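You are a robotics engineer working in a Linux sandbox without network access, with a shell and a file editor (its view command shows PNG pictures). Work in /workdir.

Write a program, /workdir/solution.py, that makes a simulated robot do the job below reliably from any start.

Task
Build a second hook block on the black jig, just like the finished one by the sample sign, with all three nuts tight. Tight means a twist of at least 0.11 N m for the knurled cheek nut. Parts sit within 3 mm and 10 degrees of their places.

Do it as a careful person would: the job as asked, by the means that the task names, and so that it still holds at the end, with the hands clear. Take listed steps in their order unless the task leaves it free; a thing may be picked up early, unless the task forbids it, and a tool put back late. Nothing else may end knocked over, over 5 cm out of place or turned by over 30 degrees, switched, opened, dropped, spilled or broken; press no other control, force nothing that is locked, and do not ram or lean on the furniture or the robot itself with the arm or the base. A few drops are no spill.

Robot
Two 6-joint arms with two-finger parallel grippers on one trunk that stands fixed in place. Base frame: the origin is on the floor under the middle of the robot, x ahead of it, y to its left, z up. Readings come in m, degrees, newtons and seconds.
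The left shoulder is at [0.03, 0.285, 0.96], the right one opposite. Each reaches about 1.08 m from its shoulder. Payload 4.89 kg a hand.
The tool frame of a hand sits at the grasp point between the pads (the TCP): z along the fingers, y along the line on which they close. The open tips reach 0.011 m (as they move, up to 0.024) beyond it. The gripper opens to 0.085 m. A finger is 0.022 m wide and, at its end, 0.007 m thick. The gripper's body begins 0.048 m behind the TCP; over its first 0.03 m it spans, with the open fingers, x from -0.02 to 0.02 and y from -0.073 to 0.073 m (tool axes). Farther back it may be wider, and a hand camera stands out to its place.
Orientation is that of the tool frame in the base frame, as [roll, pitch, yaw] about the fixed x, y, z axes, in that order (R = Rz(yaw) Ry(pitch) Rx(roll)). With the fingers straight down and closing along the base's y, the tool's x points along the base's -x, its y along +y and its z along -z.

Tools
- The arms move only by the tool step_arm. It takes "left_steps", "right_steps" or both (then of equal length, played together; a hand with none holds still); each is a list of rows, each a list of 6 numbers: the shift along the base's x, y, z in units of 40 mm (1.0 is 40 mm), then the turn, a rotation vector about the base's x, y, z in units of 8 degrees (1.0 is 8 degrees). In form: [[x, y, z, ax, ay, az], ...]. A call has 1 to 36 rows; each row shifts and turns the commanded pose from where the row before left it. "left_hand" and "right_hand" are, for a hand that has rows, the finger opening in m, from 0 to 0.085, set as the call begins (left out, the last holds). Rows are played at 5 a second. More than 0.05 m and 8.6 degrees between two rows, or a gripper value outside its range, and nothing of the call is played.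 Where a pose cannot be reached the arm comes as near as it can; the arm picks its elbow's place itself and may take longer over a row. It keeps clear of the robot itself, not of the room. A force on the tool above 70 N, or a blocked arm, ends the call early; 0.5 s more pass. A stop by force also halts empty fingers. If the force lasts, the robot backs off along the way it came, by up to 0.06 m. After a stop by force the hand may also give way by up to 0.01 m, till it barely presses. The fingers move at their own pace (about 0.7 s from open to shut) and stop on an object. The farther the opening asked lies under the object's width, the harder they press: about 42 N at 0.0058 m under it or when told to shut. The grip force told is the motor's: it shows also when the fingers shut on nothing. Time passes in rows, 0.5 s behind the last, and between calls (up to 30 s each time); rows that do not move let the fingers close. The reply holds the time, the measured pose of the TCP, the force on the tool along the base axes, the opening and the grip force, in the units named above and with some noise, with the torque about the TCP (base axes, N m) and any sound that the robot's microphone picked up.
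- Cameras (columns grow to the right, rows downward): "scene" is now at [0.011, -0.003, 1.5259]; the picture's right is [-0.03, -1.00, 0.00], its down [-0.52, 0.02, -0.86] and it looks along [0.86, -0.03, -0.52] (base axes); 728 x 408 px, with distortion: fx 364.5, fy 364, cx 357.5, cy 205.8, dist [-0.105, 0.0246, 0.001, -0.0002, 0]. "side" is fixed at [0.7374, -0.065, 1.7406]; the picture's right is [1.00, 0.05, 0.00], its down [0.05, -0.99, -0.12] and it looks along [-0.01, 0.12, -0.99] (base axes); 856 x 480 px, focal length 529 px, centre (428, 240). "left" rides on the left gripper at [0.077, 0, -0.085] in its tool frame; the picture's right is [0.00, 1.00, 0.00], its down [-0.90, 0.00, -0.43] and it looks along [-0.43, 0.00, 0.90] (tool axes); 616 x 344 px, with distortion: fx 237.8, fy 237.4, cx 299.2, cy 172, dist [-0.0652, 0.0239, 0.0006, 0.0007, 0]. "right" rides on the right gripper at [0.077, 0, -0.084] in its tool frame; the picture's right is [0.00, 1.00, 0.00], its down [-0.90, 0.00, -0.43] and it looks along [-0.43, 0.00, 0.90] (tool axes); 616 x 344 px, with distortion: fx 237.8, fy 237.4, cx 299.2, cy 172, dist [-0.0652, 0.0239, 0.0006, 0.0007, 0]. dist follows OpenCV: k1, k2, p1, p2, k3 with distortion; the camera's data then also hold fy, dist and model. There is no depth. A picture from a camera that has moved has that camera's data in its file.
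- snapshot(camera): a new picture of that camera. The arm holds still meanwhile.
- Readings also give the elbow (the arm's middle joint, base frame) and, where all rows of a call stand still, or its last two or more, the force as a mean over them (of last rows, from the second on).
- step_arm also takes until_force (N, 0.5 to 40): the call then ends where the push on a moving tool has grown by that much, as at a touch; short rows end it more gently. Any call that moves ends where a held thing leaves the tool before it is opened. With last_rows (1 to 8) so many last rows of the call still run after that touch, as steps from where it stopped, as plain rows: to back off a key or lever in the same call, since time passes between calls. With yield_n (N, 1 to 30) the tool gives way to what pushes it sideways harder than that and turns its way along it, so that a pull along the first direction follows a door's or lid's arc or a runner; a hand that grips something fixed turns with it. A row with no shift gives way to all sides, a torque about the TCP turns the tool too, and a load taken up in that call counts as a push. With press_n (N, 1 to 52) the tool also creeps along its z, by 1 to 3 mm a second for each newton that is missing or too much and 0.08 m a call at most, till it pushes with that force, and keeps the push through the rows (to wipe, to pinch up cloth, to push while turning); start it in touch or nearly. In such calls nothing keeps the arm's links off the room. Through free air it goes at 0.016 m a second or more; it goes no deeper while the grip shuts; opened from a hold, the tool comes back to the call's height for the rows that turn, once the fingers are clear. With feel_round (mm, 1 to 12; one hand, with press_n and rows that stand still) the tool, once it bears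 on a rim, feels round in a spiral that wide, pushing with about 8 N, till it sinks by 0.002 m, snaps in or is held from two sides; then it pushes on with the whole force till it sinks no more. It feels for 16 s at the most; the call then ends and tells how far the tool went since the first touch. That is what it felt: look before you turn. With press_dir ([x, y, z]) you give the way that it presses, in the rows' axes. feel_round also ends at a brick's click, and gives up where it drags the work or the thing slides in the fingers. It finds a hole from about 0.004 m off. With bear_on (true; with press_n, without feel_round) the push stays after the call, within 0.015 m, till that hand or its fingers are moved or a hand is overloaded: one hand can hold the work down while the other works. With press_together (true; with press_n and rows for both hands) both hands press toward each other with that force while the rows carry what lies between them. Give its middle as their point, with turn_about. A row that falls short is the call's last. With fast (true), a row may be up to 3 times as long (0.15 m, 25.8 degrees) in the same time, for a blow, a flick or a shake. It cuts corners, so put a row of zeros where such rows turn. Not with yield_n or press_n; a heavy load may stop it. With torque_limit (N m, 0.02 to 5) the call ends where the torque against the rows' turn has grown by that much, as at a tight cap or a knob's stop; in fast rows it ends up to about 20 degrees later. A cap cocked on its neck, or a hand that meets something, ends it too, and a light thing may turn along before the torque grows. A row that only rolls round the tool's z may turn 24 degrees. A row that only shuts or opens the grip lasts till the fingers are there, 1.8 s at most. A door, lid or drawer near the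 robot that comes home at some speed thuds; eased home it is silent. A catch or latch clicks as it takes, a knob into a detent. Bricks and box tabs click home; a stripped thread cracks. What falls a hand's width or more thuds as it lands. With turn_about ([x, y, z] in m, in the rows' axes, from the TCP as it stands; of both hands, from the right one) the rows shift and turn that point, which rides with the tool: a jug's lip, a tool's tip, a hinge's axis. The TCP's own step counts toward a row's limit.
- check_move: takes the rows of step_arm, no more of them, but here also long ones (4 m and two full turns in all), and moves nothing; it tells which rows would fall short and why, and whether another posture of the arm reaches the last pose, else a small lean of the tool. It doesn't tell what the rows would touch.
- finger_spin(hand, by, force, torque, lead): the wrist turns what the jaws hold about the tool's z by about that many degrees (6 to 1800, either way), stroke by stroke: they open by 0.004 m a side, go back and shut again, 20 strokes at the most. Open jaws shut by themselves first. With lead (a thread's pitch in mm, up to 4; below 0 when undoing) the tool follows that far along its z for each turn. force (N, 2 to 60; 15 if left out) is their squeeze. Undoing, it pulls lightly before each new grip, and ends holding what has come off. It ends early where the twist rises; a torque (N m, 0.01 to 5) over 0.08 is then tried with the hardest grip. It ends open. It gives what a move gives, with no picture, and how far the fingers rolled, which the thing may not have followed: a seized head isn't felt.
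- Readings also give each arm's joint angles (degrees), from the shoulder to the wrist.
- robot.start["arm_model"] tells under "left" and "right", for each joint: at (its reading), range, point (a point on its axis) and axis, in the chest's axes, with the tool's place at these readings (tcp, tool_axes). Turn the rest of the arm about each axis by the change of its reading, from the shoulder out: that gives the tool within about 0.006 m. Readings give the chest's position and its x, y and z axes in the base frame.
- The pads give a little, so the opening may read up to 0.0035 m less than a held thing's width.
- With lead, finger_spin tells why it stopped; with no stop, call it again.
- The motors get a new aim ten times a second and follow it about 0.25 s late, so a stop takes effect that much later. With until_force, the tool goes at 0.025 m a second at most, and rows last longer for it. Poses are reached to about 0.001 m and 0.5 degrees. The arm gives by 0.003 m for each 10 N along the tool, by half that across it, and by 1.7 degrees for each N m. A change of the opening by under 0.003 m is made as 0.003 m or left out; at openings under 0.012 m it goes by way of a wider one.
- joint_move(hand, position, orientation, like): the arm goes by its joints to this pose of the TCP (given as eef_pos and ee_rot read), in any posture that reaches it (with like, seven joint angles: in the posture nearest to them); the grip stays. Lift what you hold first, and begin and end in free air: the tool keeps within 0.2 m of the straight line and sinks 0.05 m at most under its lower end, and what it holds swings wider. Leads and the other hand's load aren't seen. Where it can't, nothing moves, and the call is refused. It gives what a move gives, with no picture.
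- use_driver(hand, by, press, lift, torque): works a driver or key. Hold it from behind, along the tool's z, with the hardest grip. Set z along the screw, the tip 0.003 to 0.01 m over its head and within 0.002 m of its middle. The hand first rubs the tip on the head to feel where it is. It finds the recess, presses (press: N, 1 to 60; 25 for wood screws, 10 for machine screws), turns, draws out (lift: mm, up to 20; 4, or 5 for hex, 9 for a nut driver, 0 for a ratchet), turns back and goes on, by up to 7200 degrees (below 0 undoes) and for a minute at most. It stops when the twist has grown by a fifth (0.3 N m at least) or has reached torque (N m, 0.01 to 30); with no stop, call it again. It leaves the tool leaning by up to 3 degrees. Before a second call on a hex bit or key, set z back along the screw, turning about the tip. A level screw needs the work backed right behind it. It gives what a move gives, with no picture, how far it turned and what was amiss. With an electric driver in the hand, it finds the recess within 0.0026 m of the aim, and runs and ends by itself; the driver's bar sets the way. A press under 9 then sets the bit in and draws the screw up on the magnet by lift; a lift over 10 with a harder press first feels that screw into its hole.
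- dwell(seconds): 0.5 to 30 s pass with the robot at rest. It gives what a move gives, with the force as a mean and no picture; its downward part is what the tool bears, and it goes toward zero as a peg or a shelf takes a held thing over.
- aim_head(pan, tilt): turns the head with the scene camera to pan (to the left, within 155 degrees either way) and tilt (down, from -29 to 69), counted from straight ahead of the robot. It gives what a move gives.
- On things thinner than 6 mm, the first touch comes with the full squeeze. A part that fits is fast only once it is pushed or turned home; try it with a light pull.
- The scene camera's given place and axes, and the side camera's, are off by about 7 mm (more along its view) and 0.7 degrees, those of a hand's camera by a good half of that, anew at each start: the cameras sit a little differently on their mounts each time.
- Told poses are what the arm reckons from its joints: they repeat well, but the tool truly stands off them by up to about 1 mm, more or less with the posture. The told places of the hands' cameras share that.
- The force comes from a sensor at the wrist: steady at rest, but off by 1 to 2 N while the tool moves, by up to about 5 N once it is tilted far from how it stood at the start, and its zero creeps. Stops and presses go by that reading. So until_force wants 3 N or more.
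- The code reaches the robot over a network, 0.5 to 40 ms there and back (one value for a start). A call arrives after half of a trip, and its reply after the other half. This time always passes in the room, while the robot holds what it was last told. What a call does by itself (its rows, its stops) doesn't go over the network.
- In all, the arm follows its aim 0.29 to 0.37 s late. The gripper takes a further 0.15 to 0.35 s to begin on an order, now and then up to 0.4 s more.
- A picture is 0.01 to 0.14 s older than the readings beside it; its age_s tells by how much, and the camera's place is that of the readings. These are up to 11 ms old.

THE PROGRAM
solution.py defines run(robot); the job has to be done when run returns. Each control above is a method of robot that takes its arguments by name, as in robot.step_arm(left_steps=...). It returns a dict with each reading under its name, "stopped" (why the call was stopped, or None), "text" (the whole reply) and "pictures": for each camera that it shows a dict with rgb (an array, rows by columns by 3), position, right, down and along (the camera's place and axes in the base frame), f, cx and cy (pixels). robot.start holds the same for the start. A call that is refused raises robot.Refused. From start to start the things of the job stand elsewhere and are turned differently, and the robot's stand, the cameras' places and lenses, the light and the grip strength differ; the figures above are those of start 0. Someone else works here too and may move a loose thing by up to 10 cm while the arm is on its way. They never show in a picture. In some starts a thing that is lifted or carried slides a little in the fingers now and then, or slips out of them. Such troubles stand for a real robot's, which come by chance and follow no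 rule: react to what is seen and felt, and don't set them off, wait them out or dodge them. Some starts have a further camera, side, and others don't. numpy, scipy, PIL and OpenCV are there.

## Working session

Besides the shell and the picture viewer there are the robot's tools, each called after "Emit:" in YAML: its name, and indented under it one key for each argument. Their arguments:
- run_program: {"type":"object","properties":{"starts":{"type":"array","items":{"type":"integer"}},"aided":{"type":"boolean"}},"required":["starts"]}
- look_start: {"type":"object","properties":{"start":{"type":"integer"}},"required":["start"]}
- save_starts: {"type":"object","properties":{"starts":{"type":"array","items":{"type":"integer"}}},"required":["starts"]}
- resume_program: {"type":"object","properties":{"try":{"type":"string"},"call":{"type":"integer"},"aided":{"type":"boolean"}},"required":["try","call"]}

Start 0 reads:
time: 0.0
left_eef_pos: [0.5316, 0.1788, 1.0214]
left_ee_rot: [180.0, 0.0, 180.0]
left_wrist_force: [0.0, 0.0, 0.0]
left_wrist_torque: [0.0, 0.0, 0.0]
left_width: 0.0853
left_grip_force: 0.0
left_joint angles: [12.4, 5.3, 0.0, 102.5, 107.8, 90.0, 12.4]
left_elbow: [0.0969, 0.4049, 1.383]
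right_eef_pos: [0.5864, -0.2886, 1.0785]
right_ee_rot: [180.0, 0.0, 180.0]
right_wrist_force: [0.0, 0.0, 0.0]
right_wrist_torque: [0.0, 0.0, 0.0]
right_width: 0.0853
right_grip_force: 0.1
right_joint angles: [-0.3, 5.3, 0.0, 93.9, 99.2, 90.0, -0.3]
right_elbow: [0.0991, -0.4132, 1.3831]
chest position: [0.0001, 0.0001, 0.9599]
chest axes: [[1.0, -0.0002, 0.0], [0.0002, 1.0, 0.0], [0.0, 0.0, 1.0]]
head pan, tilt: [-1.8, 31.0]
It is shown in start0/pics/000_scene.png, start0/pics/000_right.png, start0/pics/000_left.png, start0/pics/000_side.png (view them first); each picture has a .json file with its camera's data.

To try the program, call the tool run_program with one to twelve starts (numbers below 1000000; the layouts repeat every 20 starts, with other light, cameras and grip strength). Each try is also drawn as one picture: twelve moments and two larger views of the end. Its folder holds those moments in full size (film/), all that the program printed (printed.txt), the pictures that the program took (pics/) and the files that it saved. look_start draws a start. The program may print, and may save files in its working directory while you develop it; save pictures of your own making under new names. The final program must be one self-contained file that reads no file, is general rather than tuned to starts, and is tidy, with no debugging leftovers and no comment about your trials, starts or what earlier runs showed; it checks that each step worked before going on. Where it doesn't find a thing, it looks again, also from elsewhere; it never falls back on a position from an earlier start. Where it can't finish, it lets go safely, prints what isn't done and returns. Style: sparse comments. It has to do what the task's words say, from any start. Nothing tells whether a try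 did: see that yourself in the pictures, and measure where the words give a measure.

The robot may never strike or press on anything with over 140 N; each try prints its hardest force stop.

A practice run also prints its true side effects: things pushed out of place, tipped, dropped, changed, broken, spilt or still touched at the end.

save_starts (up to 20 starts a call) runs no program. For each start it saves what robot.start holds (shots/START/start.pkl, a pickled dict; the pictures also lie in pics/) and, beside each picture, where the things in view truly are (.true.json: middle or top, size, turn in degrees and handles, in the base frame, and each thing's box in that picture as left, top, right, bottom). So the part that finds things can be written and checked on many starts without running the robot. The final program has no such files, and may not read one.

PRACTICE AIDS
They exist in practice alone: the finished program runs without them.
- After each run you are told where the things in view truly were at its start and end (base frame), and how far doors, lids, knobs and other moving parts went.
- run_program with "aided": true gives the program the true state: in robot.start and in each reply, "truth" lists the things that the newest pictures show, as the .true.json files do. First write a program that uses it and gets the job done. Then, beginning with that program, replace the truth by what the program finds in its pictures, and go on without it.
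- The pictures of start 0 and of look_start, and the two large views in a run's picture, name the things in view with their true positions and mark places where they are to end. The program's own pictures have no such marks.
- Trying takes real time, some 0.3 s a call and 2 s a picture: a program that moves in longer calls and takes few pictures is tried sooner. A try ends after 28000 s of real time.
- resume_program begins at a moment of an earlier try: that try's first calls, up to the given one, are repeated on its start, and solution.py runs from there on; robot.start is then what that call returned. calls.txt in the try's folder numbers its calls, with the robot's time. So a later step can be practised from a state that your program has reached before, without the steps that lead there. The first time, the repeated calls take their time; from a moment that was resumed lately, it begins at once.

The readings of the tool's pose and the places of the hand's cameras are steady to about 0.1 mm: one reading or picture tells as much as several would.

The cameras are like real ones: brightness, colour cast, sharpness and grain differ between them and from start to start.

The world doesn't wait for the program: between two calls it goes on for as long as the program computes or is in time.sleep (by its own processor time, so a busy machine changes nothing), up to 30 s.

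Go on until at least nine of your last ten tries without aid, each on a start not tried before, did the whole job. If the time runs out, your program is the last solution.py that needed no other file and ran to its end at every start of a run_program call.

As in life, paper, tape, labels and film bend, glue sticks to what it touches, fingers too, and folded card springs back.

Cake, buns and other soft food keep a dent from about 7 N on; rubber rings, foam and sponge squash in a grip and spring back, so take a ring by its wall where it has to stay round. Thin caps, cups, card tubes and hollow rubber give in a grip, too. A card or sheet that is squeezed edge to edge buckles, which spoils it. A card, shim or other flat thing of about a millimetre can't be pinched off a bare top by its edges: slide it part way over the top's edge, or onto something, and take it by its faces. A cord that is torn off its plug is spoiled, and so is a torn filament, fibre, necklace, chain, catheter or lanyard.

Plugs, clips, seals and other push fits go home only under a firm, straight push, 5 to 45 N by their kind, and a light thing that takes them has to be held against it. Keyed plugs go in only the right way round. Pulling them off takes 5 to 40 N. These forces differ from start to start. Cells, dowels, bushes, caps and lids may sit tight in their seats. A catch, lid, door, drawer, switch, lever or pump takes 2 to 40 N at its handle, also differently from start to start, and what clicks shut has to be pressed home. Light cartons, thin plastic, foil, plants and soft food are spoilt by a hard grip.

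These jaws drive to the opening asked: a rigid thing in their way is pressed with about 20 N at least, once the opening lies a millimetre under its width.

```bash
cd /workdir; ls -laR . | head -50; cat start0/pics/*.json; nproc; free -g; python3 -V; python3 -c "import numpy, scipy, cv2, PIL; print(numpy.__version__, scipy.__version__, cv2.__version__, PIL.__version__)"
```

```text
.:
total 16
drwxr-xr-x  4 agent agent 4096 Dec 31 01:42 .
drwxr-xr-x 22 root  root  4096 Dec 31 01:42 ..
drwxr-xr-x  2 agent agent 4096 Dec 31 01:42 pics
drwxr-xr-x  3 agent agent 4096 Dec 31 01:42 start0

./pics:
total 8
drwxr-xr-x 2 agent agent 4096 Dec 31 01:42 .
drwxr-xr-x 4 agent agent 4096 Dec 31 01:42 ..

./start0:
total 12
drwxr-xr-x 3 agent agent 4096 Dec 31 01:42 .
drwxr-xr-x 4 agent agent 4096 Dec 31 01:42 ..
drwxr-xr-x 2 agent agent 4096 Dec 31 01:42 pics

./start0/pics:
total 1796
drwxr-xr-x 2 agent agent   4096 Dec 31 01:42 .
drwxr-xr-x 3 agent agent   4096 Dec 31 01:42 ..
-rw-r--r-- 1 agent agent    274 Jan  1  1970 000_left.json
-rw-r--r-- 1 agent agent 275176 Jan  1  1970 000_left.png
-rw-r--r-- 1 agent agent    274 Jan  1  1970 000_right.json
-rw-r--r-- 1 agent agent 325403 Jan  1  1970 000_right.png
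-rw-r--r-- 1 agent agent    274 Jan  1  1970 000_scene.json
-rw-r--r-- 1 agent agent 417109 Jan  1  1970 000_scene.png
-rw-r--r-- 1 agent agent    196 Jan  1  1970 000_side.json
-rw-r--r-- 1 agent agent 786716 Jan  1  1970 000_side.png
{"position": [0.4544, 0.1791, 1.1058], "right": [-0.0015, 1.0, -0.0015], "down": [0.9024, 0.002, 0.4308], "along": [0.4308, -0.0008, -0.9024], "f": 237.8, "cx": 299.2, "cy": 172.0, "fy": 237.4, "dist": [-0.0652, 0.0239, 0.0006, 0.0007, 0], "model": "radial", "age_s": 0.038}{"position": [0.5096, -0.2891, 1.1635], "right": [-0.002, 1.0, -0.0008], "down": [0.9025, 0.0021, 0.4308], "along": [0.4308, 0.0001, -0.9025], "f": 237.8, "cx": 299.2, "cy": 172.0, "fy": 237.4, "dist": [-0.0652, 0.0239, 0.0006, 0.0007, 0], "model": "radial", "age_s": 0.047}{"position": [0.011, -0.003, 1.5259], "right": [-0.0318, -0.9995, 0.0], "down": [-0.5151, 0.0164, -0.857], "along": [0.8565, -0.0273, -0.5154], "f": 364.5, "cx": 357.5, "cy": 205.8, "fy": 364.0, "dist": [-0.105, 0.0246, 0.001, -0.0002, 0], "model": "radial", "age_s": 0.032}{"position": [0.7374, -0.065, 1.7406], "right": [0.9985, 0.0542, 0.0], "down": [0.0538, -0.9918, -0.1158], "along": [-0.0063, 0.1156, -0.9933], "f": 529.3, "cx": 428.0, "cy": 240.0, "age_s": 0.05}2
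               total        used        free      shared  buff/cache   available
Mem:               3           0           3           0           0           3
Swap:              0           0           0
Python 3.13.15
2.3.5 1.16.1 4.12.0 12.3.0
```

View /workdir/start0/pics/000_scene.png

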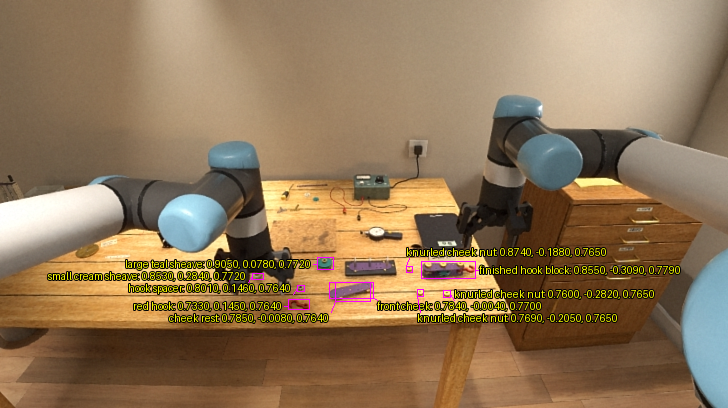

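View /workdir/start0/pics/000_right.png

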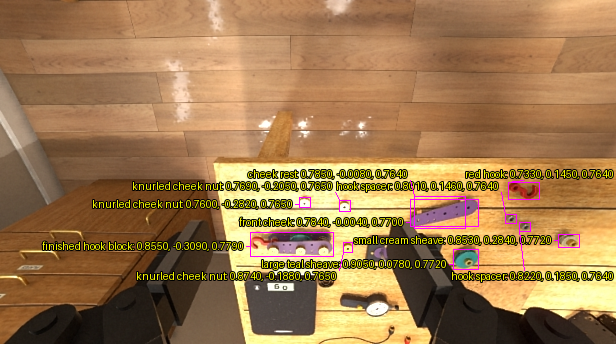

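View /workdir/start0/pics/000_left.png

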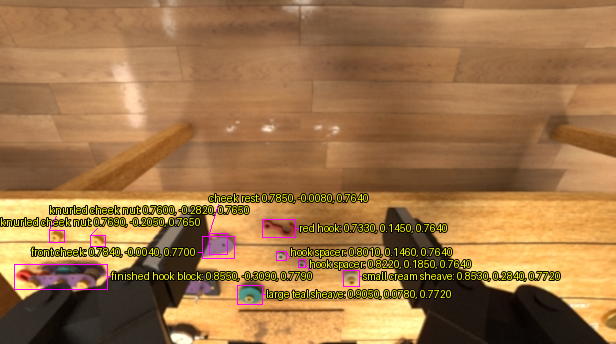

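View /workdir/start0/pics/000_side.png

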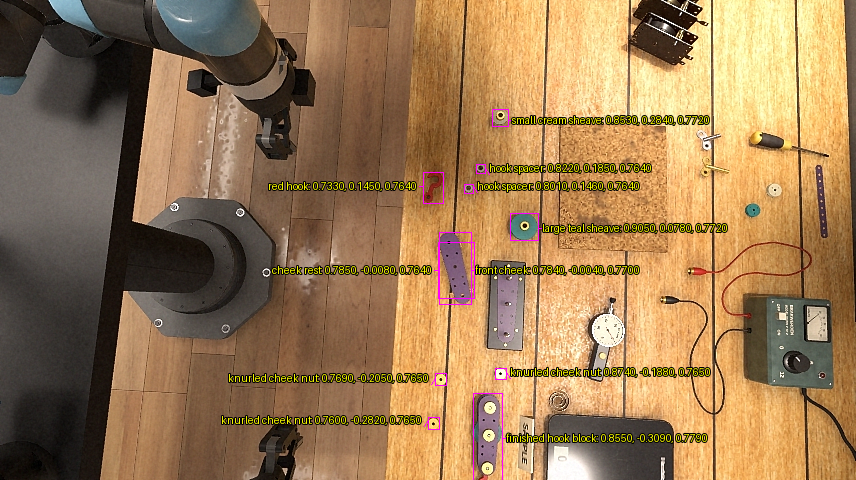

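Emit:
save_starts:
  starts: [0,1,2,3,4,5,6,7,8,9,10,11,12,13,14,15,16,17,18,19]

```text
shots/0: start.pkl, pics/000_scene.true.json, pics/000_right.true.json, pics/000_left.true.json, pics/000_side.true.json
shots/1: start.pkl, pics/000_scene.true.json, pics/000_right.true.json, pics/000_left.true.json, pics/000_side.true.json
shots/2: start.pkl, pics/000_scene.true.json, pics/000_right.true.json, pics/000_left.true.json, pics/000_side.true.json
shots/3: start.pkl, pics/000_scene.true.json, pics/000_right.true.json, pics/000_left.true.json, pics/000_side.true.json
shots/4: start.pkl, pics/000_scene.true.json, pics/000_right.true.json, pics/000_left.true.json, pics/000_side.true.json
shots/5: start.pkl, pics/000_scene.true.json, pics/000_right.true.json, pics/000_left.true.json, pics/000_side.true.json
shots/6: start.pkl, pics/000_scene.true.json, pics/000_right.true.json, pics/000_left.true.json, pics/000_side.true.json
shots/7: start.pkl, pics/000_scene.true.json, pics/000_right.true.json, pics/000_left.true.json, pics/000_side.true.json
shots/8: start.pkl, pics/000_scene.true.json, pics/000_right.true.json, pics/000_left.true.json, pics/000_side.true.json
shots/9: start.pkl, pics/000_scene.true.json, pics/000_right.true.json, pics/000_left.true.json, pics/000_side.true.json
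shots/10: start.pkl, pics/000_scene.true.json, pics/000_right.true.json, pics/000_left.true.json, pics/000_side.true.json
shots/11: start.pkl, pics/000_scene.true.json, pics/000_right.true.json, pics/000_left.true.json, pics/000_side.true.json
shots/12: start.pkl, pics/000_scene.true.json, pics/000_right.true.json, pics/000_left.true.json, pics/000_side.true.json
shots/13: start.pkl, pics/000_scene.true.json, pics/000_right.true.json, pics/000_left.true.json, pics/000_side.true.json
shots/14: start.pkl, pics/000_scene.true.json, pics/000_right.true.json, pics/000_left.true.json, pics/000_side.true.json
shots/15: start.pkl, pics/000_scene.true.json, pics/000_right.true.json, pics/000_left.true.json, pics/000_side.true.json
shots/16: start.pkl, pics/000_scene.true.json, pics/000_right.true.json, pics/000_left.true.json, pics/000_side.true.json
shots/17: start.pkl, pics/000_scene.true.json, pics/000_right.true.json, pics/000_left.true.json, pics/000_side.true.json
shots/18: start.pkl, pics/000_scene.true.json, pics/000_right.true.json, pics/000_left.true.json, pics/000_side.true.json
shots/19: start.pkl, pics/000_scene.true.json, pics/000_right.true.json, pics/000_left.true.json, pics/000_side.true.json
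```

```bash
cd /workdir; ls shots/0 shots/0/pics; cat shots/0/pics/000_side.true.json; echo; python3 -c "
import pickle
d=pickle.load(open('shots/0/start.pkl','rb'))
for k,v in d.items():
    if k=='pictures':
        for c,p in v.items():
            print(c,{a:(b.shape if hasattr(b,'shape') else b) for a,b in p.items()})
    else: print(k,repr(v))
"
```

```text
shots/0:
pics
start.pkl

shots/0/pics:
000_left.json
000_left.png
000_left.true.json
000_right.json
000_right.png
000_right.true.json
000_scene.json
000_scene.png
000_scene.true.json
000_side.json
000_side.png
000_side.true.json
{"time_s": 0.0, "things": [{"name": "small cream sheave", "centre": [0.853, 0.284, 0.772], "size": [0.03, 0.03, 0.024], "yaw": -164.0, "tilt": 0, "foot_top_z": [0.76, 0.784], "box": [492, 109, 508, 126]}, {"name": "large teal sheave", "centre": [0.905, 0.078, 0.772], "size": [0.05, 0.05, 0.024], "yaw": 29.0, "tilt": 0, "foot_top_z": [0.76, 0.784], "box": [510, 213, 538, 240]}, {"name": "hook spacer", "centre": [0.801, 0.146, 0.764], "size": [0.016, 0.016, 0.008], "yaw": -151.0, "tilt": 0, "foot_top_z": [0.76, 0.768], "box": [464, 184, 473, 193]}, {"name": "red hook", "centre": [0.733, 0.145, 0.764], "size": [0.06, 0.03, 0.008], "yaw": 73.0, "tilt": 0, "foot_top_z": [0.76, 0.768], "box": [423, 172, 443, 203]}, {"name": "hook spacer", "centre": [0.822, 0.185, 0.764], "size": [0.016, 0.016, 0.008], "yaw": -27.0, "tilt": 0, "foot_top_z": [0.76, 0.768], "box": [476, 164, 485, 173]}, {"name": "front cheek", "centre": [0.784, -0.004, 0.77], "size": [0.134, 0.038, 0.002], "yaw": -73.0, "tilt": 0, "foot_top_z": [0.769, 0.771], "box": [439, 232, 471, 304]}, {"name": "knurled cheek nut", "centre": [0.874, -0.188, 0.765], "size": [0.02, 0.02, 0.01], "yaw": -73.0, "tilt": 0, "foot_top_z": [0.76, 0.77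], "box": [495, 368, 506, 379]}, {"name": "knurled cheek nut", "centre": [0.769, -0.205, 0.765], "size": [0.02, 0.02, 0.01], "yaw": 35.0, "tilt": 0, "foot_top_z": [0.76, 0.77], "box": [435, 373, 446, 385]}, {"name": "knurled cheek nut", "centre": [0.76, -0.282, 0.765], "size": [0.02, 0.02, 0.01], "yaw": -33.0, "tilt": 0, "foot_top_z": [0.76, 0.77], "box": [428, 417, 439, 429]}, {"name": "finished hook block", "centre": [0.855, -0.309, 0.779], "size": [0.17, 0.05, 0.039], "yaw": -90.0, "tilt": 0, "foot_top_z": [0.76, 0.799], "box": [473, 393, 502, 480]}, {"name": "cheek rest", "centre": [0.785, -0.008, 0.764], "size": [0.096, 0.044, 0.009], "yaw": -73.0, "tilt": 0, "foot_top_z": [0.76, 0.769], "box": [438, 242, 474, 298]}]}
stopped None
text 'time: 0.0\nleft_eef_pos: [0.5316, 0.1788, 1.0214]\nleft_ee_rot: [180.0, 0.0, 180.0]\nleft_wrist_force: [0.0, 0.0, 0.0]\nleft_wrist_torque: [0.0, 0.0, 0.0]\nleft_width: 0.0853\nleft_grip_force: 0.0\nleft_joint angles: [12.4, 5.3, 0.0, 102.5, 107.8, 90.0, 12.4]\nleft_elbow: [0.0969, 0.4049, 1.383]\nright_eef_pos: [0.5864, -0.2886, 1.0785]\nright_ee_rot: [180.0, 0.0, 180.0]\nright_wrist_force: [0.0, 0.0, 0.0]\nright_wrist_torque: [0.0, 0.0, 0.0]\nright_width: 0.0853\nright_grip_force: 0.1\nright_joint angles: [-0.3, 5.3, 0.0, 93.9, 99.2, 90.0, -0.3]\nright_elbow: [0.0991, -0.4132, 1.3831]\nchest position: [0.0001, 0.0001, 0.9599]\nchest axes: [[1.0, -0.0002, 0.0], [0.0002, 1.0, 0.0], [0.0, 0.0, 1.0]]\nhead pan, tilt: [-1.8, 31.0]'
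time 0.0
left_eef_pos [0.5316, 0.1788, 1.0214]
left_ee_rot [180.0, 0.0, 180.0]
left_wrist_force [0.0, 0.0, 0.0]
left_wrist_torque [0.0, 0.0, 0.0]
left_width 0.0853
left_grip_force 0.0
left_joint angles [12.4, 5.3, 0.0, 102.5, 107.8, 90.0, 12.4]
left_elbow [0.0969, 0.4049, 1.383]
right_eef_pos [0.5864, -0.2886, 1.0785]
right_ee_rot [180.0, 0.0, 180.0]
right_wrist_force [0.0, 0.0, 0.0]
right_wrist_torque [0.0, 0.0, 0.0]
right_width 0.0853
right_grip_force 0.1
right_joint angles [-0.3, 5.3, 0.0, 93.9, 99.2, 90.0, -0.3]
right_elbow [0.0991, -0.4132, 1.3831]
chest position [0.0001, 0.0001, 0.9599]
chest axes [[1.0, -0.0002, 0.0], [0.0002, 1.0, 0.0], [0.0, 0.0, 1.0]]
head pan, tilt [-1.8, 31.0]
scene {'position': (3,), 'right': (3,), 'down': (3,), 'along': (3,), 'f': 364.5, 'cx': 357.5, 'cy': 205.8, 'fy': 364.0, 'dist': (5,), 'model': 'radial', 'age_s': 0.032, 'rgb': (408, 728, 3)}
right {'position': (3,), 'right': (3,), 'down': (3,), 'along': (3,), 'f': 237.8, 'cx': 299.2, 'cy': 172.0, 'fy': 237.4, 'dist': (5,), 'model': 'radial', 'age_s': 0.047, 'rgb': (344, 616, 3)}
left {'position': (3,), 'right': (3,), 'down': (3,), 'along': (3,), 'f': 237.8, 'cx': 299.2, 'cy': 172.0, 'fy': 237.4, 'dist': (5,), 'model': 'radial', 'age_s': 0.038, 'rgb': (344, 616, 3)}
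side {'position': (3,), 'right': (3,), 'down': (3,), 'along': (3,), 'f': 529.3, 'cx': 428.0, 'cy': 240.0, 'age_s': 0.05, 'rgb': (480, 856, 3)}
arm_model {'left': {'at': [12.44, 5.25, 0.0, 102.52, 107.78, 90.01, 12.43], 'range': [[-170.0, 170.0], [-95.0, 112.0], [0.0, 0.0], [2.0, 164.0], [-66.0, 273.0], [-170.0, 170.0], [-175.0, 175.0]], 'point': [[0.06, 0.42, 0.0], [0.0303, 0.2852, 0.0], [0.0303, 0.2852, 0.0], [0.0965, 0.4048, 0.4232], [0.461, 0.3244, 0.3035], [0.4337, 0.2004, 0.3035], [0.5313, 0.1788, 0.2035]], 'axis': [[0.0, 0.0, -1.0], [0.2154, 0.9765, 0.0], [0.0, 0.0, 0.0], [0.2154, 0.9765, 0.0], [-0.2154, -0.9765, 0.0], [0.9765, -0.2154, 0.0001], [-0.0001, -0.0001, 1.0]], 'slides': [False, False, False, False, False, False, False], 'tcp': [0.5313, 0.1789, 0.0615], 'tool_axes': [[-1.0, 0.0001, -0.0001], [0.0001, 1.0, 0.0001], [0.0001, 0.0001, -1.0]]}, 'right': {'at': [-0.29, 5.27, 0.0, 93.94, 99.21, 89.97, -0.33], 'range': [[-170.0, 170.0], [-95.0, 112.0], [0.0, 0.0], [2.0, 164.0], [-66.0, 273.0], [-170.0, 170.0], [-175.0, 175.0]], 'point': [[0.06, -0.42, 0.0], [0.0607, -0.282, 0.0], [0.0607, -0.282, 0.0], [0.0991, -0.4132, 0.4232], [0.486, -0.4152, 0.3605], [0.4867, -0.2882, 0.3605], [0.5867, -0.2886, 0.2605]], 'axis': [[0.0, 0.0, 1.0], [0.0051, 1.0, 0.0], [0.0, 0.0, 0.0], [0.0051, 1.0, 0.0], [-0.0051, -1.0, 0.0], [-1.0, 0.0051, 0.0], [0.0, 0.0006, -1.0]], 'slides': [False, False, False, False, False, False, False], 'tcp': [0.5867, -0.2885, 0.1184], 'tool_axes': [[-1.0, -0.0007, 0.0], [-0.0007, 1.0, 0.0006], [0.0, 0.0006, -1.0]]}}
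```

```bash
cd /workdir; cat > /tmp/a.py <<'E'
import pickle, json, numpy as np
for s in range(20):
    d=pickle.load(open(f'shots/{s}/start.pkl','rb'))
    print('== ',s, list(d['pictures']), d['left_eef_pos'], d['right_eef_pos'], d['head pan, tilt'], d['chest position'], d['chest axes'][0], d['left_ee_rot'],d['right_ee_rot'])
    seen={}
    for c in d['pictures']:
        for t in json.load(open(f'shots/{s}/pics/000_{c}.true.json'))['things']:
            seen[(t['name'],tuple(t['centre']))]=t
    for k,t in sorted(seen.items()):
        print('   ',t['name'],t['centre'],t['size'],t['yaw'],t['tilt'],t['foot_top_z'], {a:b for a,b in t.items() if a not in ('name','centre','size','yaw','tilt','foot_top_z','box')} or '')
E
python3 /tmp/a.py | head -120
```

```text
==  0 ['scene', 'right', 'left', 'side'] [0.5316, 0.1788, 1.0214] [0.5864, -0.2886, 1.0785] [-1.8, 31.0] [0.0001, 0.0001, 0.9599] [1.0, -0.0002, 0.0] [180.0, 0.0, 180.0] [180.0, 0.0, 180.0]
    cheek rest [0.785, -0.008, 0.764] [0.096, 0.044, 0.009] -73.0 0 [0.76, 0.769] 
    finished hook block [0.855, -0.309, 0.779] [0.17, 0.05, 0.039] -90.0 0 [0.76, 0.799] 
    front cheek [0.784, -0.004, 0.77] [0.134, 0.038, 0.002] -73.0 0 [0.769, 0.771] 
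    hook spacer [0.801, 0.146, 0.764] [0.016, 0.016, 0.008] -151.0 0 [0.76, 0.768] 
    hook spacer [0.822, 0.185, 0.764] [0.016, 0.016, 0.008] -27.0 0 [0.76, 0.768] 
    knurled cheek nut [0.76, -0.282, 0.765] [0.02, 0.02, 0.01] -33.0 0 [0.76, 0.77] 
    knurled cheek nut [0.769, -0.205, 0.765] [0.02, 0.02, 0.01] 35.0 0 [0.76, 0.77] 
    knurled cheek nut [0.874, -0.188, 0.765] [0.02, 0.02, 0.01] -73.0 0 [0.76, 0.77] 
    large teal sheave [0.905, 0.078, 0.772] [0.05, 0.05, 0.024] 29.0 0 [0.76, 0.784] 
    red hook [0.733, 0.145, 0.764] [0.06, 0.03, 0.008] 73.0 0 [0.76, 0.768] 
    small cream sheave [0.853, 0.284, 0.772] [0.03, 0.03, 0.024] -164.0 0 [0.76, 0.784] 
==  1 ['scene', 'right', 'left', 'side'] [0.5299, 0.1815, 1.1082] [0.6288, -0.288, 1.1073] [-0.1, 39.5] [-0.0001, 0.0, 0.96] [1.0, -0.0002, 0.0] [-180.0, -0.2, 179.9] [-180.0, -0.1, 179.9]
    finished hook block [0.905, -0.259, 0.779] [0.17, 0.05, 0.039] -90.0 0 [0.76, 0.799] 
    front cheek [0.848, 0.024, 0.77] [0.134, 0.038, 0.002] -82.0 0 [0.769, 0.771] 
    hook spacer [0.764, 0.067, 0.764] [0.016, 0.016, 0.008] 101.0 0 [0.76, 0.768] 
    hook spacer [0.882, 0.147, 0.764] [0.016, 0.016, 0.008] -32.0 0 [0.76, 0.768] 
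    knurled cheek nut [0.778, -0.071, 0.765] [0.02, 0.02, 0.01] -93.0 0 [0.76, 0.77] 
    knurled cheek nut [0.816, -0.309, 0.765] [0.02, 0.02, 0.01] -43.0 0 [0.76, 0.77] 
    knurled cheek nut [0.864, -0.112, 0.765] [0.02, 0.02, 0.01] 128.0 0 [0.76, 0.77] 
    large teal sheave [0.942, 0.249, 0.772] [0.05, 0.05, 0.024] -145.0 0 [0.76, 0.784] 
    red hook [0.768, 0.201, 0.764] [0.06, 0.03, 0.008] 91.0 0 [0.76, 0.768] 
    small cream sheave [0.802, 0.266, 0.772] [0.03, 0.03, 0.024] 156.0 0 [0.76, 0.784] 
==  2 ['scene', 'right', 'left', 'side'] [0.625, 0.2443, 1.0508] [0.5301, -0.1806, 1.1027] [5.8, 45.9] [-0.0001, -0.0002, 0.9601] [1.0, 0.0, 0.0] [-180.0, 0.0, -180.0] [180.0, 0.0, 180.0]
    broken mainspring [0.709, -0.254, 0.764] [0.037, 0.035, 0.008] -135.0 0 [0.76, 0.768] 
    cheek rest [0.741, 0.075, 0.764] [0.096, 0.044, 0.009] -114.0 0 [0.76, 0.769] 
    finished hook block [0.563, -0.222, 0.779] [0.17, 0.05, 0.039] -135.0 0 [0.76, 0.799] 
    front cheek [0.743, 0.078, 0.77] [0.134, 0.038, 0.002] -114.0 0 [0.769, 0.771] 
    hook spacer [0.94, 0.24, 0.764] [0.016, 0.016, 0.008] -100.0 0 [0.76, 0.768] 
    hook spacer [0.95, 0.184, 0.764] [0.016, 0.016, 0.008] 36.0 0 [0.76, 0.768] 
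    iron assembly jig [0.752, -0.068, 0.769] [0.16, 0.064, 0.018] -135.0 0 [0.76, 0.778] Traceback (most recent call last):
  File "/tmp/a.py", line 10, in <module>
    print('   ',t['name'],t['centre'],t['size'],t['yaw'],t['tilt'],t['foot_top_z'], {a:b for a,b in t.items() if a not in ('name','centre','size','yaw','tilt','foot_top_z','box')} or '')
                                      ~^^^^^^^^
KeyError: 'size'
```

```bash
cd /workdir; cat > /tmp/a.py <<'E'
import pickle, json, numpy as np
for s in range(20):
    d=pickle.load(open(f'shots/{s}/start.pkl','rb'))
    print('== ',s, list(d['pictures'])[3:], d['left_eef_pos'], d['right_eef_pos'], d['head pan, tilt'])
    seen={}
    for c in d['pictures']:
        for t in json.load(open(f'shots/{s}/pics/000_{c}.true.json'))['things']:
            seen[(t['name'],tuple(t.get('centre',t.get('top',[]))))]=t
    out=[]
    for k,t in sorted(seen.items()):
        if 'size' not in t: print(t); continue
        out.append(f"{t['name']} {t['centre']} {t['yaw']:.0f}"+ (f" tilt{t['tilt']}" if t['tilt'] else ''))
    if s<6: print('; '.join(out))
    else: print('; '.join(o for o in out if any(w in o for w in ['jig','finished','front'])), '| others:', sorted(set(k[0] for k in seen)-{'cheek rest','finished hook block','front cheek','hook spacer','knurled cheek nut','large teal sheave','red hook','small cream sheave'}))
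E
python3 /tmp/a.py
```

```text
==  0 ['side'] [0.5316, 0.1788, 1.0214] [0.5864, -0.2886, 1.0785] [-1.8, 31.0]
cheek rest [0.785, -0.008, 0.764] -73; finished hook block [0.855, -0.309, 0.779] -90; front cheek [0.784, -0.004, 0.77] -73; hook spacer [0.801, 0.146, 0.764] -151; hook spacer [0.822, 0.185, 0.764] -27; knurled cheek nut [0.76, -0.282, 0.765] -33; knurled cheek nut [0.769, -0.205, 0.765] 35; knurled cheek nut [0.874, -0.188, 0.765] -73; large teal sheave [0.905, 0.078, 0.772] 29; red hook [0.733, 0.145, 0.764] 73; small cream sheave [0.853, 0.284, 0.772] -164
==  1 ['side'] [0.5299, 0.1815, 1.1082] [0.6288, -0.288, 1.1073] [-0.1, 39.5]
finished hook block [0.905, -0.259, 0.779] -90; front cheek [0.848, 0.024, 0.77] -82; hook spacer [0.764, 0.067, 0.764] 101; hook spacer [0.882, 0.147, 0.764] -32; knurled cheek nut [0.778, -0.071, 0.765] -93; knurled cheek nut [0.816, -0.309, 0.765] -43; knurled cheek nut [0.864, -0.112, 0.765] 128; large teal sheave [0.942, 0.249, 0.772] -145; red hook [0.768, 0.201, 0.764] 91; small cream sheave [0.802, 0.266, 0.772] 156
==  2 ['side'] [0.625, 0.2443, 1.0508] [0.5301, -0.1806, 1.1027] [5.8, 45.9]
{'name': 'kitchen scale tare button', 'centre': [0.597, -0.371, 0.779], 'handles': [[0.597, -0.371, 0.781]], 'moves': 'slides', 'axis': [0.0, 0.0, -1.0], 'now': -0.0, 'shut_open': [0.0, 0.002], 'box': [196, 459, 209, 472]}
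broken mainspring [0.709, -0.254, 0.764] -135; cheek rest [0.741, 0.075, 0.764] -114; finished hook block [0.563, -0.222, 0.779] -135; front cheek [0.743, 0.078, 0.77] -114; hook spacer [0.94, 0.24, 0.764] -100; hook spacer [0.95, 0.184, 0.764] 36; iron assembly jig [0.752, -0.068, 0.769] -135; knurled cheek nut [0.55, -0.063, 0.765] -163; knurled cheek nut [0.646, -0.015, 0.765] 73; knurled cheek nut [0.676, -0.151, 0.765] -152; large teal sheave [0.93, 0.079, 0.772] -91; pinned back cheek [0.752, -0.068, 0.793] -135; red hook [0.873, 0.143, 0.764] -19; sample sign [0.615, -0.269, 0.773] -135; small cream sheave [0.864, 0.046, 0.772] -130
==  3 ['side'] [0.5841, 0.1667, 1.0822] [0.6602, -0.3333, 1.0511] [-4.7, 47.8]
{'name': 'kitchen scale tare button', 'centre': [0.597, -0.441, 0.779], 'handles': [[0.597, -0.441, 0.781]], 'moves': 'slides', 'axis': [0.0, 0.0, -1.0], 'now': -0.0, 'shut_open': [0.0, 0.002]}
{'name': 'zero button', 'centre': [0.817, -0.315, 0.783], 'handles': [[0.817, -0.315, 0.786]], 'moves': 'slides', 'axis': [0.0, 0.0, -1.0], 'now': -0.0, 'shut_open': [0.0, 0.003]}
broken mainspring [0.709, -0.325, 0.764] -135; finished hook block [0.563, -0.293, 0.779] -135; front cheek [0.755, -0.008, 0.77] -130; hand tachometer [0.834, -0.304, 0.772] 33; hook spacer [0.849, 0.1, 0.764] 176; hook spacer [0.862, 0.044, 0.764] -72; kitchen scale [0.697, -0.463, 0.769] -135; knurled cheek nut [0.447, -0.258, 0.765] 124; knurled cheek nut [0.532, -0.144, 0.765] 141; knurled cheek nut [0.569, -0.199, 0.765] 138; large teal sheave [0.944, 0.036, 0.772] -136; red hook [0.752, 0.084, 0.764] 22; sample sign [0.615, -0.339, 0.773] -135; small cream sheave [0.872, -0.021, 0.772] -159
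==  4 ['side'] [0.5272, 0.1898, 1.0578] [0.5766, -0.29, 1.0252] [-9.3, 50.4]
{'name': 'kitchen scale tare button', 'centre': [0.526, -0.37, 0.779], 'handles': [[0.526, -0.37, 0.781]], 'moves': 'slides', 'axis': [0.0, 0.0, -1.0], 'now': -0.0, 'shut_open': [0.0, 0.002]}
{'name': 'zero button', 'centre': [0.746, -0.244, 0.783], 'handles': [[0.746, -0.244, 0.786]], 'moves': 'slides', 'axis': [0.0, 0.0, -1.0], 'now': -0.0, 'shut_open': [0.0, 0.003], 'box': [561, 411, 570, 420]}
broken mainspring [0.639, -0.254, 0.764] -135; finished hook block [0.492, -0.222, 0.779] -135; front cheek [0.63, 0.028, 0.77] -134; hand tachometer [0.763, -0.233, 0.772] 33; hook spacer [0.769, 0.009, 0.764] 123; hook spacer [0.866, 0.132, 0.764] 5; kitchen scale [0.626, -0.392, 0.769] -135; knurled cheek nut [0.393, -0.208, 0.765] -141; knurled cheek nut [0.437, -0.082, 0.765] 133; knurled cheek nut [0.542, -0.06, 0.765] -112; large teal sheave [0.811, 0.083, 0.772] 150; red hook [0.841, 0.189, 0.764] -101; sample sign [0.545, -0.269, 0.773] -135; small cream sheave [0.646, 0.134, 0.772] -58
==  5 ['side'] [0.6652, 0.3204, 1.1007] [0.5496, -0.3037, 1.074] [-4.4, 49.9]
{'name': 'kitchen scale tare button', 'centre': [0.526, -0.37, 0.779], 'handles': [[0.526, -0.37, 0.781]], 'moves': 'slides', 'axis': [0.0, 0.0, -1.0], 'now': -0.0, 'shut_open': [0.0, 0.002], 'box': [246, 188, 255, 193]}
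{'name': 'zero button', 'centre': [0.746, -0.244, 0.783], 'handles': [[0.746, -0.244, 0.786]], 'moves': 'slides', 'axis': [0.0, 0.0, -1.0], 'now': -0.0, 'shut_open': [0.0, 0.003], 'box': [231, 262, 239, 269]}
broken mainspring [0.639, -0.254, 0.764] -135; finished hook block [0.492, -0.222, 0.779] -135; front cheek [0.615, 0.018, 0.77] -141; hand tachometer [0.763, -0.233, 0.772] 33; hook spacer [0.455, -0.11, 0.764] -48; hook spacer [0.824, 0.17, 0.764] -37; kitchen scale [0.626, -0.392, 0.769] -135; knurled cheek nut [0.414, -0.164, 0.765] -5; knurled cheek nut [0.524, -0.033, 0.765] -168; knurled cheek nut [0.561, -0.103, 0.765] 142; large teal sheave [0.91, 0.204, 0.772] -10; red hook [0.818, 0.083, 0.764] -160; sample sign [0.545, -0.269, 0.773] -135; small cream sheave [0.902, 0.102, 0.772] -121
==  6 ['side'] [0.5703, 0.2203, 1.0123] [0.677, -0.4054, 1.0944] [-2.2, 47.6]
{'name': 'kitchen scale tare button', 'centre': [0.561, -0.406, 0.779], 'handles': [[0.561, -0.406, 0.781]], 'moves': 'slides', 'axis': [0.0, 0.0, -1.0], 'now': -0.0, 'shut_open': [0.0, 0.002], 'box': [241, 459, 254, 473]}
{'name': 'zero button', 'centre': [0.782, -0.28, 0.783], 'handles': [[0.782, -0.28, 0.786]], 'moves': 'slides', 'axis': [0.0, 0.0, -1.0], 'now': -0.0, 'shut_open': [0.0, 0.003]}
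front cheek [0.66, 0.017, 0.77] -124 | others: ['broken mainspring', 'hand tachometer', 'kitchen scale', 'kitchen scale tare button', 'sample sign', 'zero button']
==  7 ['side'] [0.4803, 0.3489, 1.0447] [0.5588, -0.0422, 1.0751] [15.3, 50.0]
{'name': 'kitchen scale tare button', 'centre': [0.561, -0.194, 0.779], 'handles': [[0.561, -0.194, 0.781]], 'moves': 'slides', 'axis': [0.0, 0.0, -1.0], 'now': -0.0, 'shut_open': [0.0, 0.002], 'box': [674, 265, 687, 277]}
finished hook block [0.528, -0.045, 0.779] -135; front cheek [0.638, 0.234, 0.77] -131 | others: ['broken mainspring', 'kitchen scale', 'kitchen scale tare button', 'pinned back cheek', 'sample sign']
==  8 ['side'] [0.5499, 0.3265, 1.1074] [0.5113, -0.2293, 1.1179] [3.2, 42.4]
front cheek [0.749, -0.003, 0.77] -85 | others: []
==  9 ['side'] [0.4873, 0.3524, 1.0475] [0.58, -0.1815, 1.0901] [3.4, 52.5]
{'name': 'kitchen scale tare button', 'centre': [0.491, -0.264, 0.779], 'handles': [[0.491, -0.264, 0.781]], 'moves': 'slides', 'axis': [0.0, 0.0, -1.0], 'now': -0.0, 'shut_open': [0.0, 0.002], 'box': [565, 108, 576, 119]}
{'name': 'zero button', 'centre': [0.711, -0.138, 0.783], 'handles': [[0.711, -0.138, 0.786]], 'moves': 'slides', 'axis': [0.0, 0.0, -1.0], 'now': -0.0, 'shut_open': [0.0, 0.003], 'box': [416, 116, 423, 124]}
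finished hook block [0.457, -0.116, 0.779] -135; front cheek [0.587, 0.108, 0.77] -144 | others: ['broken mainspring', 'hand tachometer', 'kitchen scale', 'kitchen scale tare button', 'sample sign', 'zero button']
==  10 ['side'] [0.6453, 0.232, 1.0923] [0.5848, -0.2089, 1.0162] [1.5, 48.2]
{'name': 'kitchen scale tare button', 'centre': [0.561, -0.335, 0.779], 'handles': [[0.561, -0.335, 0.781]], 'moves': 'slides', 'axis': [0.0, 0.0, -1.0], 'now': -0.0, 'shut_open': [0.0, 0.002]}
{'name': 'zero button', 'centre': [0.782, -0.209, 0.783], 'handles': [[0.782, -0.209, 0.786]], 'moves': 'slides', 'axis': [0.0, 0.0, -1.0], 'now': -0.0, 'shut_open': [0.0, 0.003]}
finished hook block [0.528, -0.187, 0.779] -135; front cheek [0.64, 0.092, 0.77] -151 | others: ['broken mainspring', 'kitchen scale', 'kitchen scale tare button', 'pinned back cheek', 'sample sign', 'zero button']
==  11 ['side'] [0.5265, 0.2757, 1.0154] [0.5435, -0.137, 1.0786] [5.5, 47.7]
{'name': 'kitchen scale tare button', 'centre': [0.526, -0.3, 0.779], 'handles': [[0.526, -0.3, 0.781]], 'moves': 'slides', 'axis': [0.0, 0.0, -1.0], 'now': -0.0, 'shut_open': [0.0, 0.002], 'box': [689, 167, 702, 179]}
{'name': 'zero button', 'centre': [0.746, -0.173, 0.783], 'handles': [[0.746, -0.173, 0.786]], 'moves': 'slides', 'axis': [0.0, 0.0, -1.0], 'now': -0.0, 'shut_open': [0.0, 0.003], 'box': [541, 86, 550, 95]}
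finished hook block [0.492, -0.151, 0.779] -135; front cheek [0.688, 0.135, 0.77] -130 | others: ['broken mainspring', 'kitchen scale tare button', 'pinned back cheek', 'sample sign', 'zero button']
==  12 ['side'] [0.4636, 0.3725, 1.0456] [0.5541, -0.0844, 1.0204] [16.1, 49.5]
{'name': 'kitchen scale tare button', 'centre': [0.526, -0.229, 0.779], 'handles': [[0.526, -0.229, 0.781]], 'moves': 'slides', 'axis': [0.0, 0.0, -1.0], 'now': -0.0, 'shut_open': [0.0, 0.002]}
{'name': 'zero button', 'centre': [0.746, -0.103, 0.783], 'handles': [[0.746, -0.103, 0.786]], 'moves': 'slides', 'axis': [0.0, 0.0, -1.0], 'now': -0.0, 'shut_open': [0.0, 0.003], 'box': [592, 432, 602, 441]}
finished hook block [0.492, -0.081, 0.779] -135; front cheek [0.626, 0.136, 0.77] -133 | others: ['broken mainspring', 'kitchen scale', 'kitchen scale tare button', 'pinned back cheek', 'sample sign', 'zero button']
==  13 ['side'] [0.6709, 0.342, 1.0827] [0.5289, -0.1862, 1.0878] [10.3, 44.4]
finished hook block [0.805, -0.159, 0.779] -90; front cheek [0.743, 0.048, 0.77] -93; iron assembly jig [0.83, 0.084, 0.769] -90 | others: ['iron assembly jig', 'pinned back cheek']
==  14 ['side'] [0.5133, 0.2266, 1.1195] [0.5266, -0.1917, 1.0502] [-5.1, 49.0]
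{'name': 'kitchen scale tare button', 'centre': [0.561, -0.335, 0.779], 'handles': [[0.561, -0.335, 0.781]], 'moves': 'slides', 'axis': [0.0, 0.0, -1.0], 'now': -0.0, 'shut_open': [0.0, 0.002], 'box': [293, 64, 303, 73]}
finished hook block [0.528, -0.187, 0.779] -135; front cheek [0.612, 0.003, 0.77] -131 | others: ['broken mainspring', 'kitchen scale', 'kitchen scale tare button', 'pinned back cheek', 'sample sign']
==  15 ['side'] [0.5268, 0.3365, 1.0744] [0.5589, -0.2148, 1.0338] [2.2, 50.4]
{'name': 'kitchen scale tare button', 'centre': [0.526, -0.3, 0.779], 'handles': [[0.526, -0.3, 0.781]], 'moves': 'slides', 'axis': [0.0, 0.0, -1.0], 'now': -0.0, 'shut_open': [0.0, 0.002], 'box': [455, 6, 466, 17]}
{'name': 'zero button', 'centre': [0.746, -0.174, 0.783], 'handles': [[0.746, -0.174, 0.786]], 'moves': 'slides', 'axis': [0.0, 0.0, -1.0], 'now': -0.0, 'shut_open': [0.0, 0.003], 'box': [312, 74, 320, 82]}
finished hook block [0.492, -0.151, 0.779] -135; front cheek [0.587, 0.11, 0.77] -130 | others: ['broken mainspring', 'hand tachometer', 'kitchen scale', 'kitchen scale tare button', 'sample sign', 'zero button']
==  16 ['side'] [0.5364, 0.1622, 1.087] [0.592, -0.2329, 1.0524] [-2.9, 46.8]
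{'name': 'kitchen scale tare button', 'centre': [0.597, -0.371, 0.779], 'handles': [[0.597, -0.371, 0.781]], 'moves': 'slides', 'axis': [0.0, 0.0, -1.0], 'now': -0.0, 'shut_open': [0.0, 0.002]}
{'name': 'zero button', 'centre': [0.817, -0.244, 0.783], 'handles': [[0.817, -0.244, 0.786]], 'moves': 'slides', 'axis': [0.0, 0.0, -1.0], 'now': -0.0, 'shut_open': [0.0, 0.003], 'box': [531, 183, 538, 189]}
finished hook block [0.563, -0.222, 0.779] -135; front cheek [0.69, 0.03, 0.77] -119 | others: ['broken mainspring', 'kitchen scale', 'kitchen scale tare button', 'pinned back cheek', 'sample sign', 'zero button']
==  17 ['side'] [0.6566, 0.3653, 1.1038] [0.5528, -0.0934, 1.1034] [8.4, 49.8]
{'name': 'kitchen scale tare button', 'centre': [0.526, -0.229, 0.779], 'handles': [[0.526, -0.229, 0.781]], 'moves': 'slides', 'axis': [0.0, 0.0, -1.0], 'now': -0.0, 'shut_open': [0.0, 0.002], 'box': [598, 116, 610, 127]}
{'name': 'zero button', 'centre': [0.746, -0.103, 0.783], 'handles': [[0.746, -0.103, 0.786]], 'moves': 'slides', 'axis': [0.0, 0.0, -1.0], 'now': -0.0, 'shut_open': [0.0, 0.003], 'box': [443, 84, 451, 92]}
finished hook block [0.492, -0.081, 0.779] -135; front cheek [0.6, 0.19, 0.77] -129 | others: ['broken mainspring', 'kitchen scale', 'kitchen scale tare button', 'pinned back cheek', 'sample sign', 'zero button']
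==  18 ['side'] [0.5377, 0.1563, 1.0319] [0.5038, -0.2458, 1.1107] [-6.7, 45.5]
{'name': 'kitchen scale tare button', 'centre': [0.632, -0.406, 0.779], 'handles': [[0.632, -0.406, 0.781]], 'moves': 'slides', 'axis': [0.0, 0.0, -1.0], 'now': -0.0, 'shut_open': [0.0, 0.002]}
finished hook block [0.598, -0.257, 0.779] -135; front cheek [0.711, -0.028, 0.77] -125; iron assembly jig [0.788, -0.103, 0.769] -135 | others: ['broken mainspring', 'iron assembly jig', 'kitchen scale tare button', 'pinned back cheek', 'sample sign']
==  19 ['side'] [0.5067, 0.2397, 1.0726] [0.5807, -0.2265, 1.0548] [-2.5, 49.1]
{'name': 'kitchen scale tare button', 'centre': [0.526, -0.3, 0.779], 'handles': [[0.526, -0.3, 0.781]], 'moves': 'slides', 'axis': [0.0, 0.0, -1.0], 'now': -0.0, 'shut_open': [0.0, 0.002]}
{'name': 'zero button', 'centre': [0.746, -0.174, 0.783], 'handles': [[0.746, -0.174, 0.786]], 'moves': 'slides', 'axis': [0.0, 0.0, -1.0], 'now': -0.0, 'shut_open': [0.0, 0.003], 'box': [614, 390, 623, 398]}
finished hook block [0.492, -0.151, 0.779] -135; front cheek [0.625, 0.089, 0.77] -148 | others: ['broken mainspring', 'hand tachometer', 'kitchen scale', 'kitchen scale tare button', 'sample sign', 'zero button']
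```

```bash
cd /workdir; cat shots/2/pics/000_side.true.json; echo; mkdir -p view; cat > /tmp/m.py <<'E'
import pickle, numpy as np, cv2
ims=[]
for s in range(2,8):
    d=pickle.load(open(f'shots/{s}/start.pkl','rb'))
    ims.append(d['pictures']['side']['rgb'][:,:,::-1])
cv2.imwrite('view/m.png', np.vstack([np.hstack(ims[i:i+2]) for i in (0,2,4)]))
ims=[]
for s in range(0,12):
    d=pickle.load(open(f'shots/{s}/start.pkl','rb'))
    ims.append(cv2.resize(d['pictures']['scene']['rgb'][:,:,::-1],(600,336)))
cv2.imwrite('view/m2.png', np.vstack([np.hstack(ims[i:i+3]) for i in (0,3,6,9)]))
for s in range(20):
    d=pickle.load(open(f'shots/{s}/start.pkl','rb'))
    print(s,[(c,p['rgb'].shape[:2],p['f'],p.get('model')) for c,p in d['pictures'].items() if c!='left'], d['pictures']['right']['dist'])
E
python3 /tmp/m.py
```

```text
{"time_s": 0.0, "things": [{"name": "small cream sheave", "centre": [0.864, 0.046, 0.772], "size": [0.03, 0.03, 0.024], "yaw": -130.0, "tilt": 0, "foot_top_z": [0.76, 0.784], "box": [509, 308, 530, 329]}, {"name": "large teal sheave", "centre": [0.93, 0.079, 0.772], "size": [0.05, 0.05, 0.024], "yaw": -91.0, "tilt": 0, "foot_top_z": [0.76, 0.784], "box": [552, 306, 588, 341]}, {"name": "hook spacer", "centre": [0.95, 0.184, 0.764], "size": [0.016, 0.016, 0.008], "yaw": 36.0, "tilt": 0, "foot_top_z": [0.76, 0.768], "box": [612, 264, 624, 276]}, {"name": "red hook", "centre": [0.873, 0.143, 0.764], "size": [0.06, 0.03, 0.008], "yaw": -19.0, "tilt": 0, "foot_top_z": [0.76, 0.768], "box": [543, 248, 576, 283]}, {"name": "hook spacer", "centre": [0.94, 0.24, 0.764], "size": [0.016, 0.016, 0.008], "yaw": -100.0, "tilt": 0, "foot_top_z": [0.76, 0.768], "box": [626, 229, 639, 240]}, {"name": "front cheek", "centre": [0.743, 0.078, 0.77], "size": [0.134, 0.038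, 0.002], "yaw": -114.0, "tilt": 0, "foot_top_z": [0.769, 0.771], "box": [420, 223, 500, 284]}, {"name": "knurled cheek nut", "centre": [0.646, -0.015, 0.765], "size": [0.02, 0.02, 0.01], "yaw": 73.0, "tilt": 0, "foot_top_z": [0.76, 0.77], "box": [364, 266, 377, 280]}, {"name": "knurled cheek nut", "centre": [0.676, -0.151, 0.765], "size": [0.02, 0.02, 0.01], "yaw": -152.0, "tilt": 0, "foot_top_z": [0.76, 0.77], "box": [329, 356, 344, 370]}, {"name": "knurled cheek nut", "centre": [0.55, -0.063, 0.765], "size": [0.02, 0.02, 0.01], "yaw": -163.0, "tilt": 0, "foot_top_z": [0.76, 0.77], "box": [290, 258, 305, 272]}, {"name": "finished hook block", "centre": [0.563, -0.222, 0.779], "size": [0.17, 0.05, 0.039], "yaw": -135.0, "tilt": 0, "foot_top_z": [0.76, 0.799], "box": [183, 339, 302, 384]}, {"name": "cheek rest", "centre": [0.741, 0.075, 0.764], "size": [0.096, 0.044, 0.009], "yaw": -114.0, "tilt": 0, "foot_top_z": [0.76, 0.769], "box": [423, 225, 493, 286]}, {"name": "sample sign", "centre": [0.615, -0.269, 0.773], "size": [0.09, 0.024, 0.026], "yaw": -135.0, "tilt": 0, "foot_top_z": [0.76, 0.786], "box": [222, 394, 289, 425]}, {"name": "kitchen scale tare button", "centre": [0.597, -0.371, 0.779], "handles": [[0.597, -0.371, 0.781]], "moves": "slides", "axis": [0.0, 0.0, -1.0], "now": -0.0, "shut_open": [0.0, 0.002], "box": [196, 459, 209, 472]}, {"name": "broken mainspring", "centre": [0.709, -0.254, 0.764], "size": [0.037, 0.035, 0.008], "yaw": -135.0, "tilt": 0, "foot_top_z": [0.76, 0.768], "box": [302, 424, 329, 450]}, {"name": "pinned back cheek", "centre": [0.752, -0.068, 0.793], "size": [0.134, 0.038, 0.038], "yaw": -135.0, "tilt": 0, "foot_top_z": [0.774, 0.812], "box": [366, 323, 457, 362]}, {"name": "iron assembly jig", "centre": [0.752, -0.068, 0.769], "size":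 [0.16, 0.064, 0.018], "yaw": -135.0, "tilt": 0, "foot_top_z": [0.76, 0.778], "box": [353, 310, 470, 377]}]}
0 [('scene', (408, 728), 364.5, 'radial'), ('right', (344, 616), 237.8, 'radial'), ('side', (480, 856), 529.3, None)] [-0.0652  0.0239  0.0006  0.0007  0.    ]
1 [('scene', (408, 728), 311.3, 'radial'), ('right', (344, 616), 237.8, 'radial'), ('side', (480, 856), 620.0, None)] [-0.0652  0.0239  0.0006  0.0007  0.    ]
2 [('scene', (408, 728), 319.8, 'radial'), ('right', (344, 616), 237.8, 'radial'), ('side', (480, 856), 659.4, None)] [-0.0652  0.0239  0.0006  0.0007  0.    ]
3 [('scene', (408, 728), 372.2, 'radial'), ('right', (344, 616), 237.8, 'radial'), ('side', (480, 856), 659.4, None)] [-0.0652  0.0239  0.0006  0.0007  0.    ]
4 [('scene', (408, 728), 370.4, 'radial'), ('right', (344, 616), 237.8, 'radial'), ('side', (480, 856), 659.4, None)] [-0.0652  0.0239  0.0006  0.0007  0.    ]
5 [('scene', (408, 728), 370.5, 'radial'), ('right', (344, 616), 237.8, 'radial'), ('side', (480, 856), 536.2, None)] [-0.0652  0.0239  0.0006  0.0007  0.    ]
6 [('scene', (408, 728), 352.4, 'radial'), ('right', (344, 616), 237.8, 'radial'), ('side', (480, 856), 659.4, None)] [-0.0652  0.0239  0.0006  0.0007  0.    ]
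7 [('scene', (408, 728), 343.5, 'radial'), ('right', (344, 616), 237.8, 'radial'), ('side', (480, 856), 659.4, None)] [-0.0652  0.0239  0.0006  0.0007  0.    ]
8 [('scene', (408, 728), 294.3, 'radial'), ('right', (344, 616), 237.8, 'radial'), ('side', (480, 856), 609.6, None)] [-0.0652  0.0239  0.0006  0.0007  0.    ]
9 [('scene', (408, 728), 313.1, 'radial'), ('right', (344, 616), 237.8, 'radial'), ('side', (480, 856), 659.4, None)] [-0.0652  0.0239  0.0006  0.0007  0.    ]
10 [('scene', (408, 728), 380.5, 'radial'), ('right', (344, 616), 237.8, 'radial'), ('side', (480, 856), 659.4, None)] [-0.0652  0.0239  0.0006  0.0007  0.    ]
11 [('scene', (408, 728), 381.9, 'radial'), ('right', (344, 616), 237.8, 'radial'), ('side', (480, 856), 659.4, None)] [-0.0652  0.0239  0.0006  0.0007  0.    ]
12 [('scene', (408, 728), 287.7, 'radial'), ('right', (344, 616), 237.8, 'radial'), ('side', (480, 856), 659.4, None)] [-0.0652  0.0239  0.0006  0.0007  0.    ]
13 [('scene', (408, 728), 302.4, 'radial'), ('right', (344, 616), 237.8, 'radial'), ('side', (480, 856), 590.6, None)] [-0.0652  0.0239  0.0006  0.0007  0.    ]
14 [('scene', (408, 728), 285.9, 'radial'), ('right', (344, 616), 237.8, 'radial'), ('side', (480, 856), 514.0, None)] [-0.0652  0.0239  0.0006  0.0007  0.    ]
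15 [('scene', (408, 728), 285.0, 'radial'), ('right', (344, 616), 237.8, 'radial'), ('side', (480, 856), 659.4, None)] [-0.0652  0.0239  0.0006  0.0007  0.    ]
16 [('scene', (408, 728), 281.3, 'radial'), ('right', (344, 616), 237.8, 'radial'), ('side', (480, 856), 525.9, None)] [-0.0652  0.0239  0.0006  0.0007  0.    ]
17 [('scene', (408, 728), 286.4, 'radial'), ('right', (344, 616), 237.8, 'radial'), ('side', (480, 856), 659.4, None)] [-0.0652  0.0239  0.0006  0.0007  0.    ]
18 [('scene', (408, 728), 326.4, 'radial'), ('right', (344, 616), 237.8, 'radial'), ('side', (480, 856), 659.4, None)] [-0.0652  0.0239  0.0006  0.0007  0.    ]
19 [('scene', (408, 728), 332.0, 'radial'), ('right', (344, 616), 237.8, 'radial'), ('side', (480, 856), 589.9, None)] [-0.0652  0.0239  0.0006  0.0007  0.    ]
```

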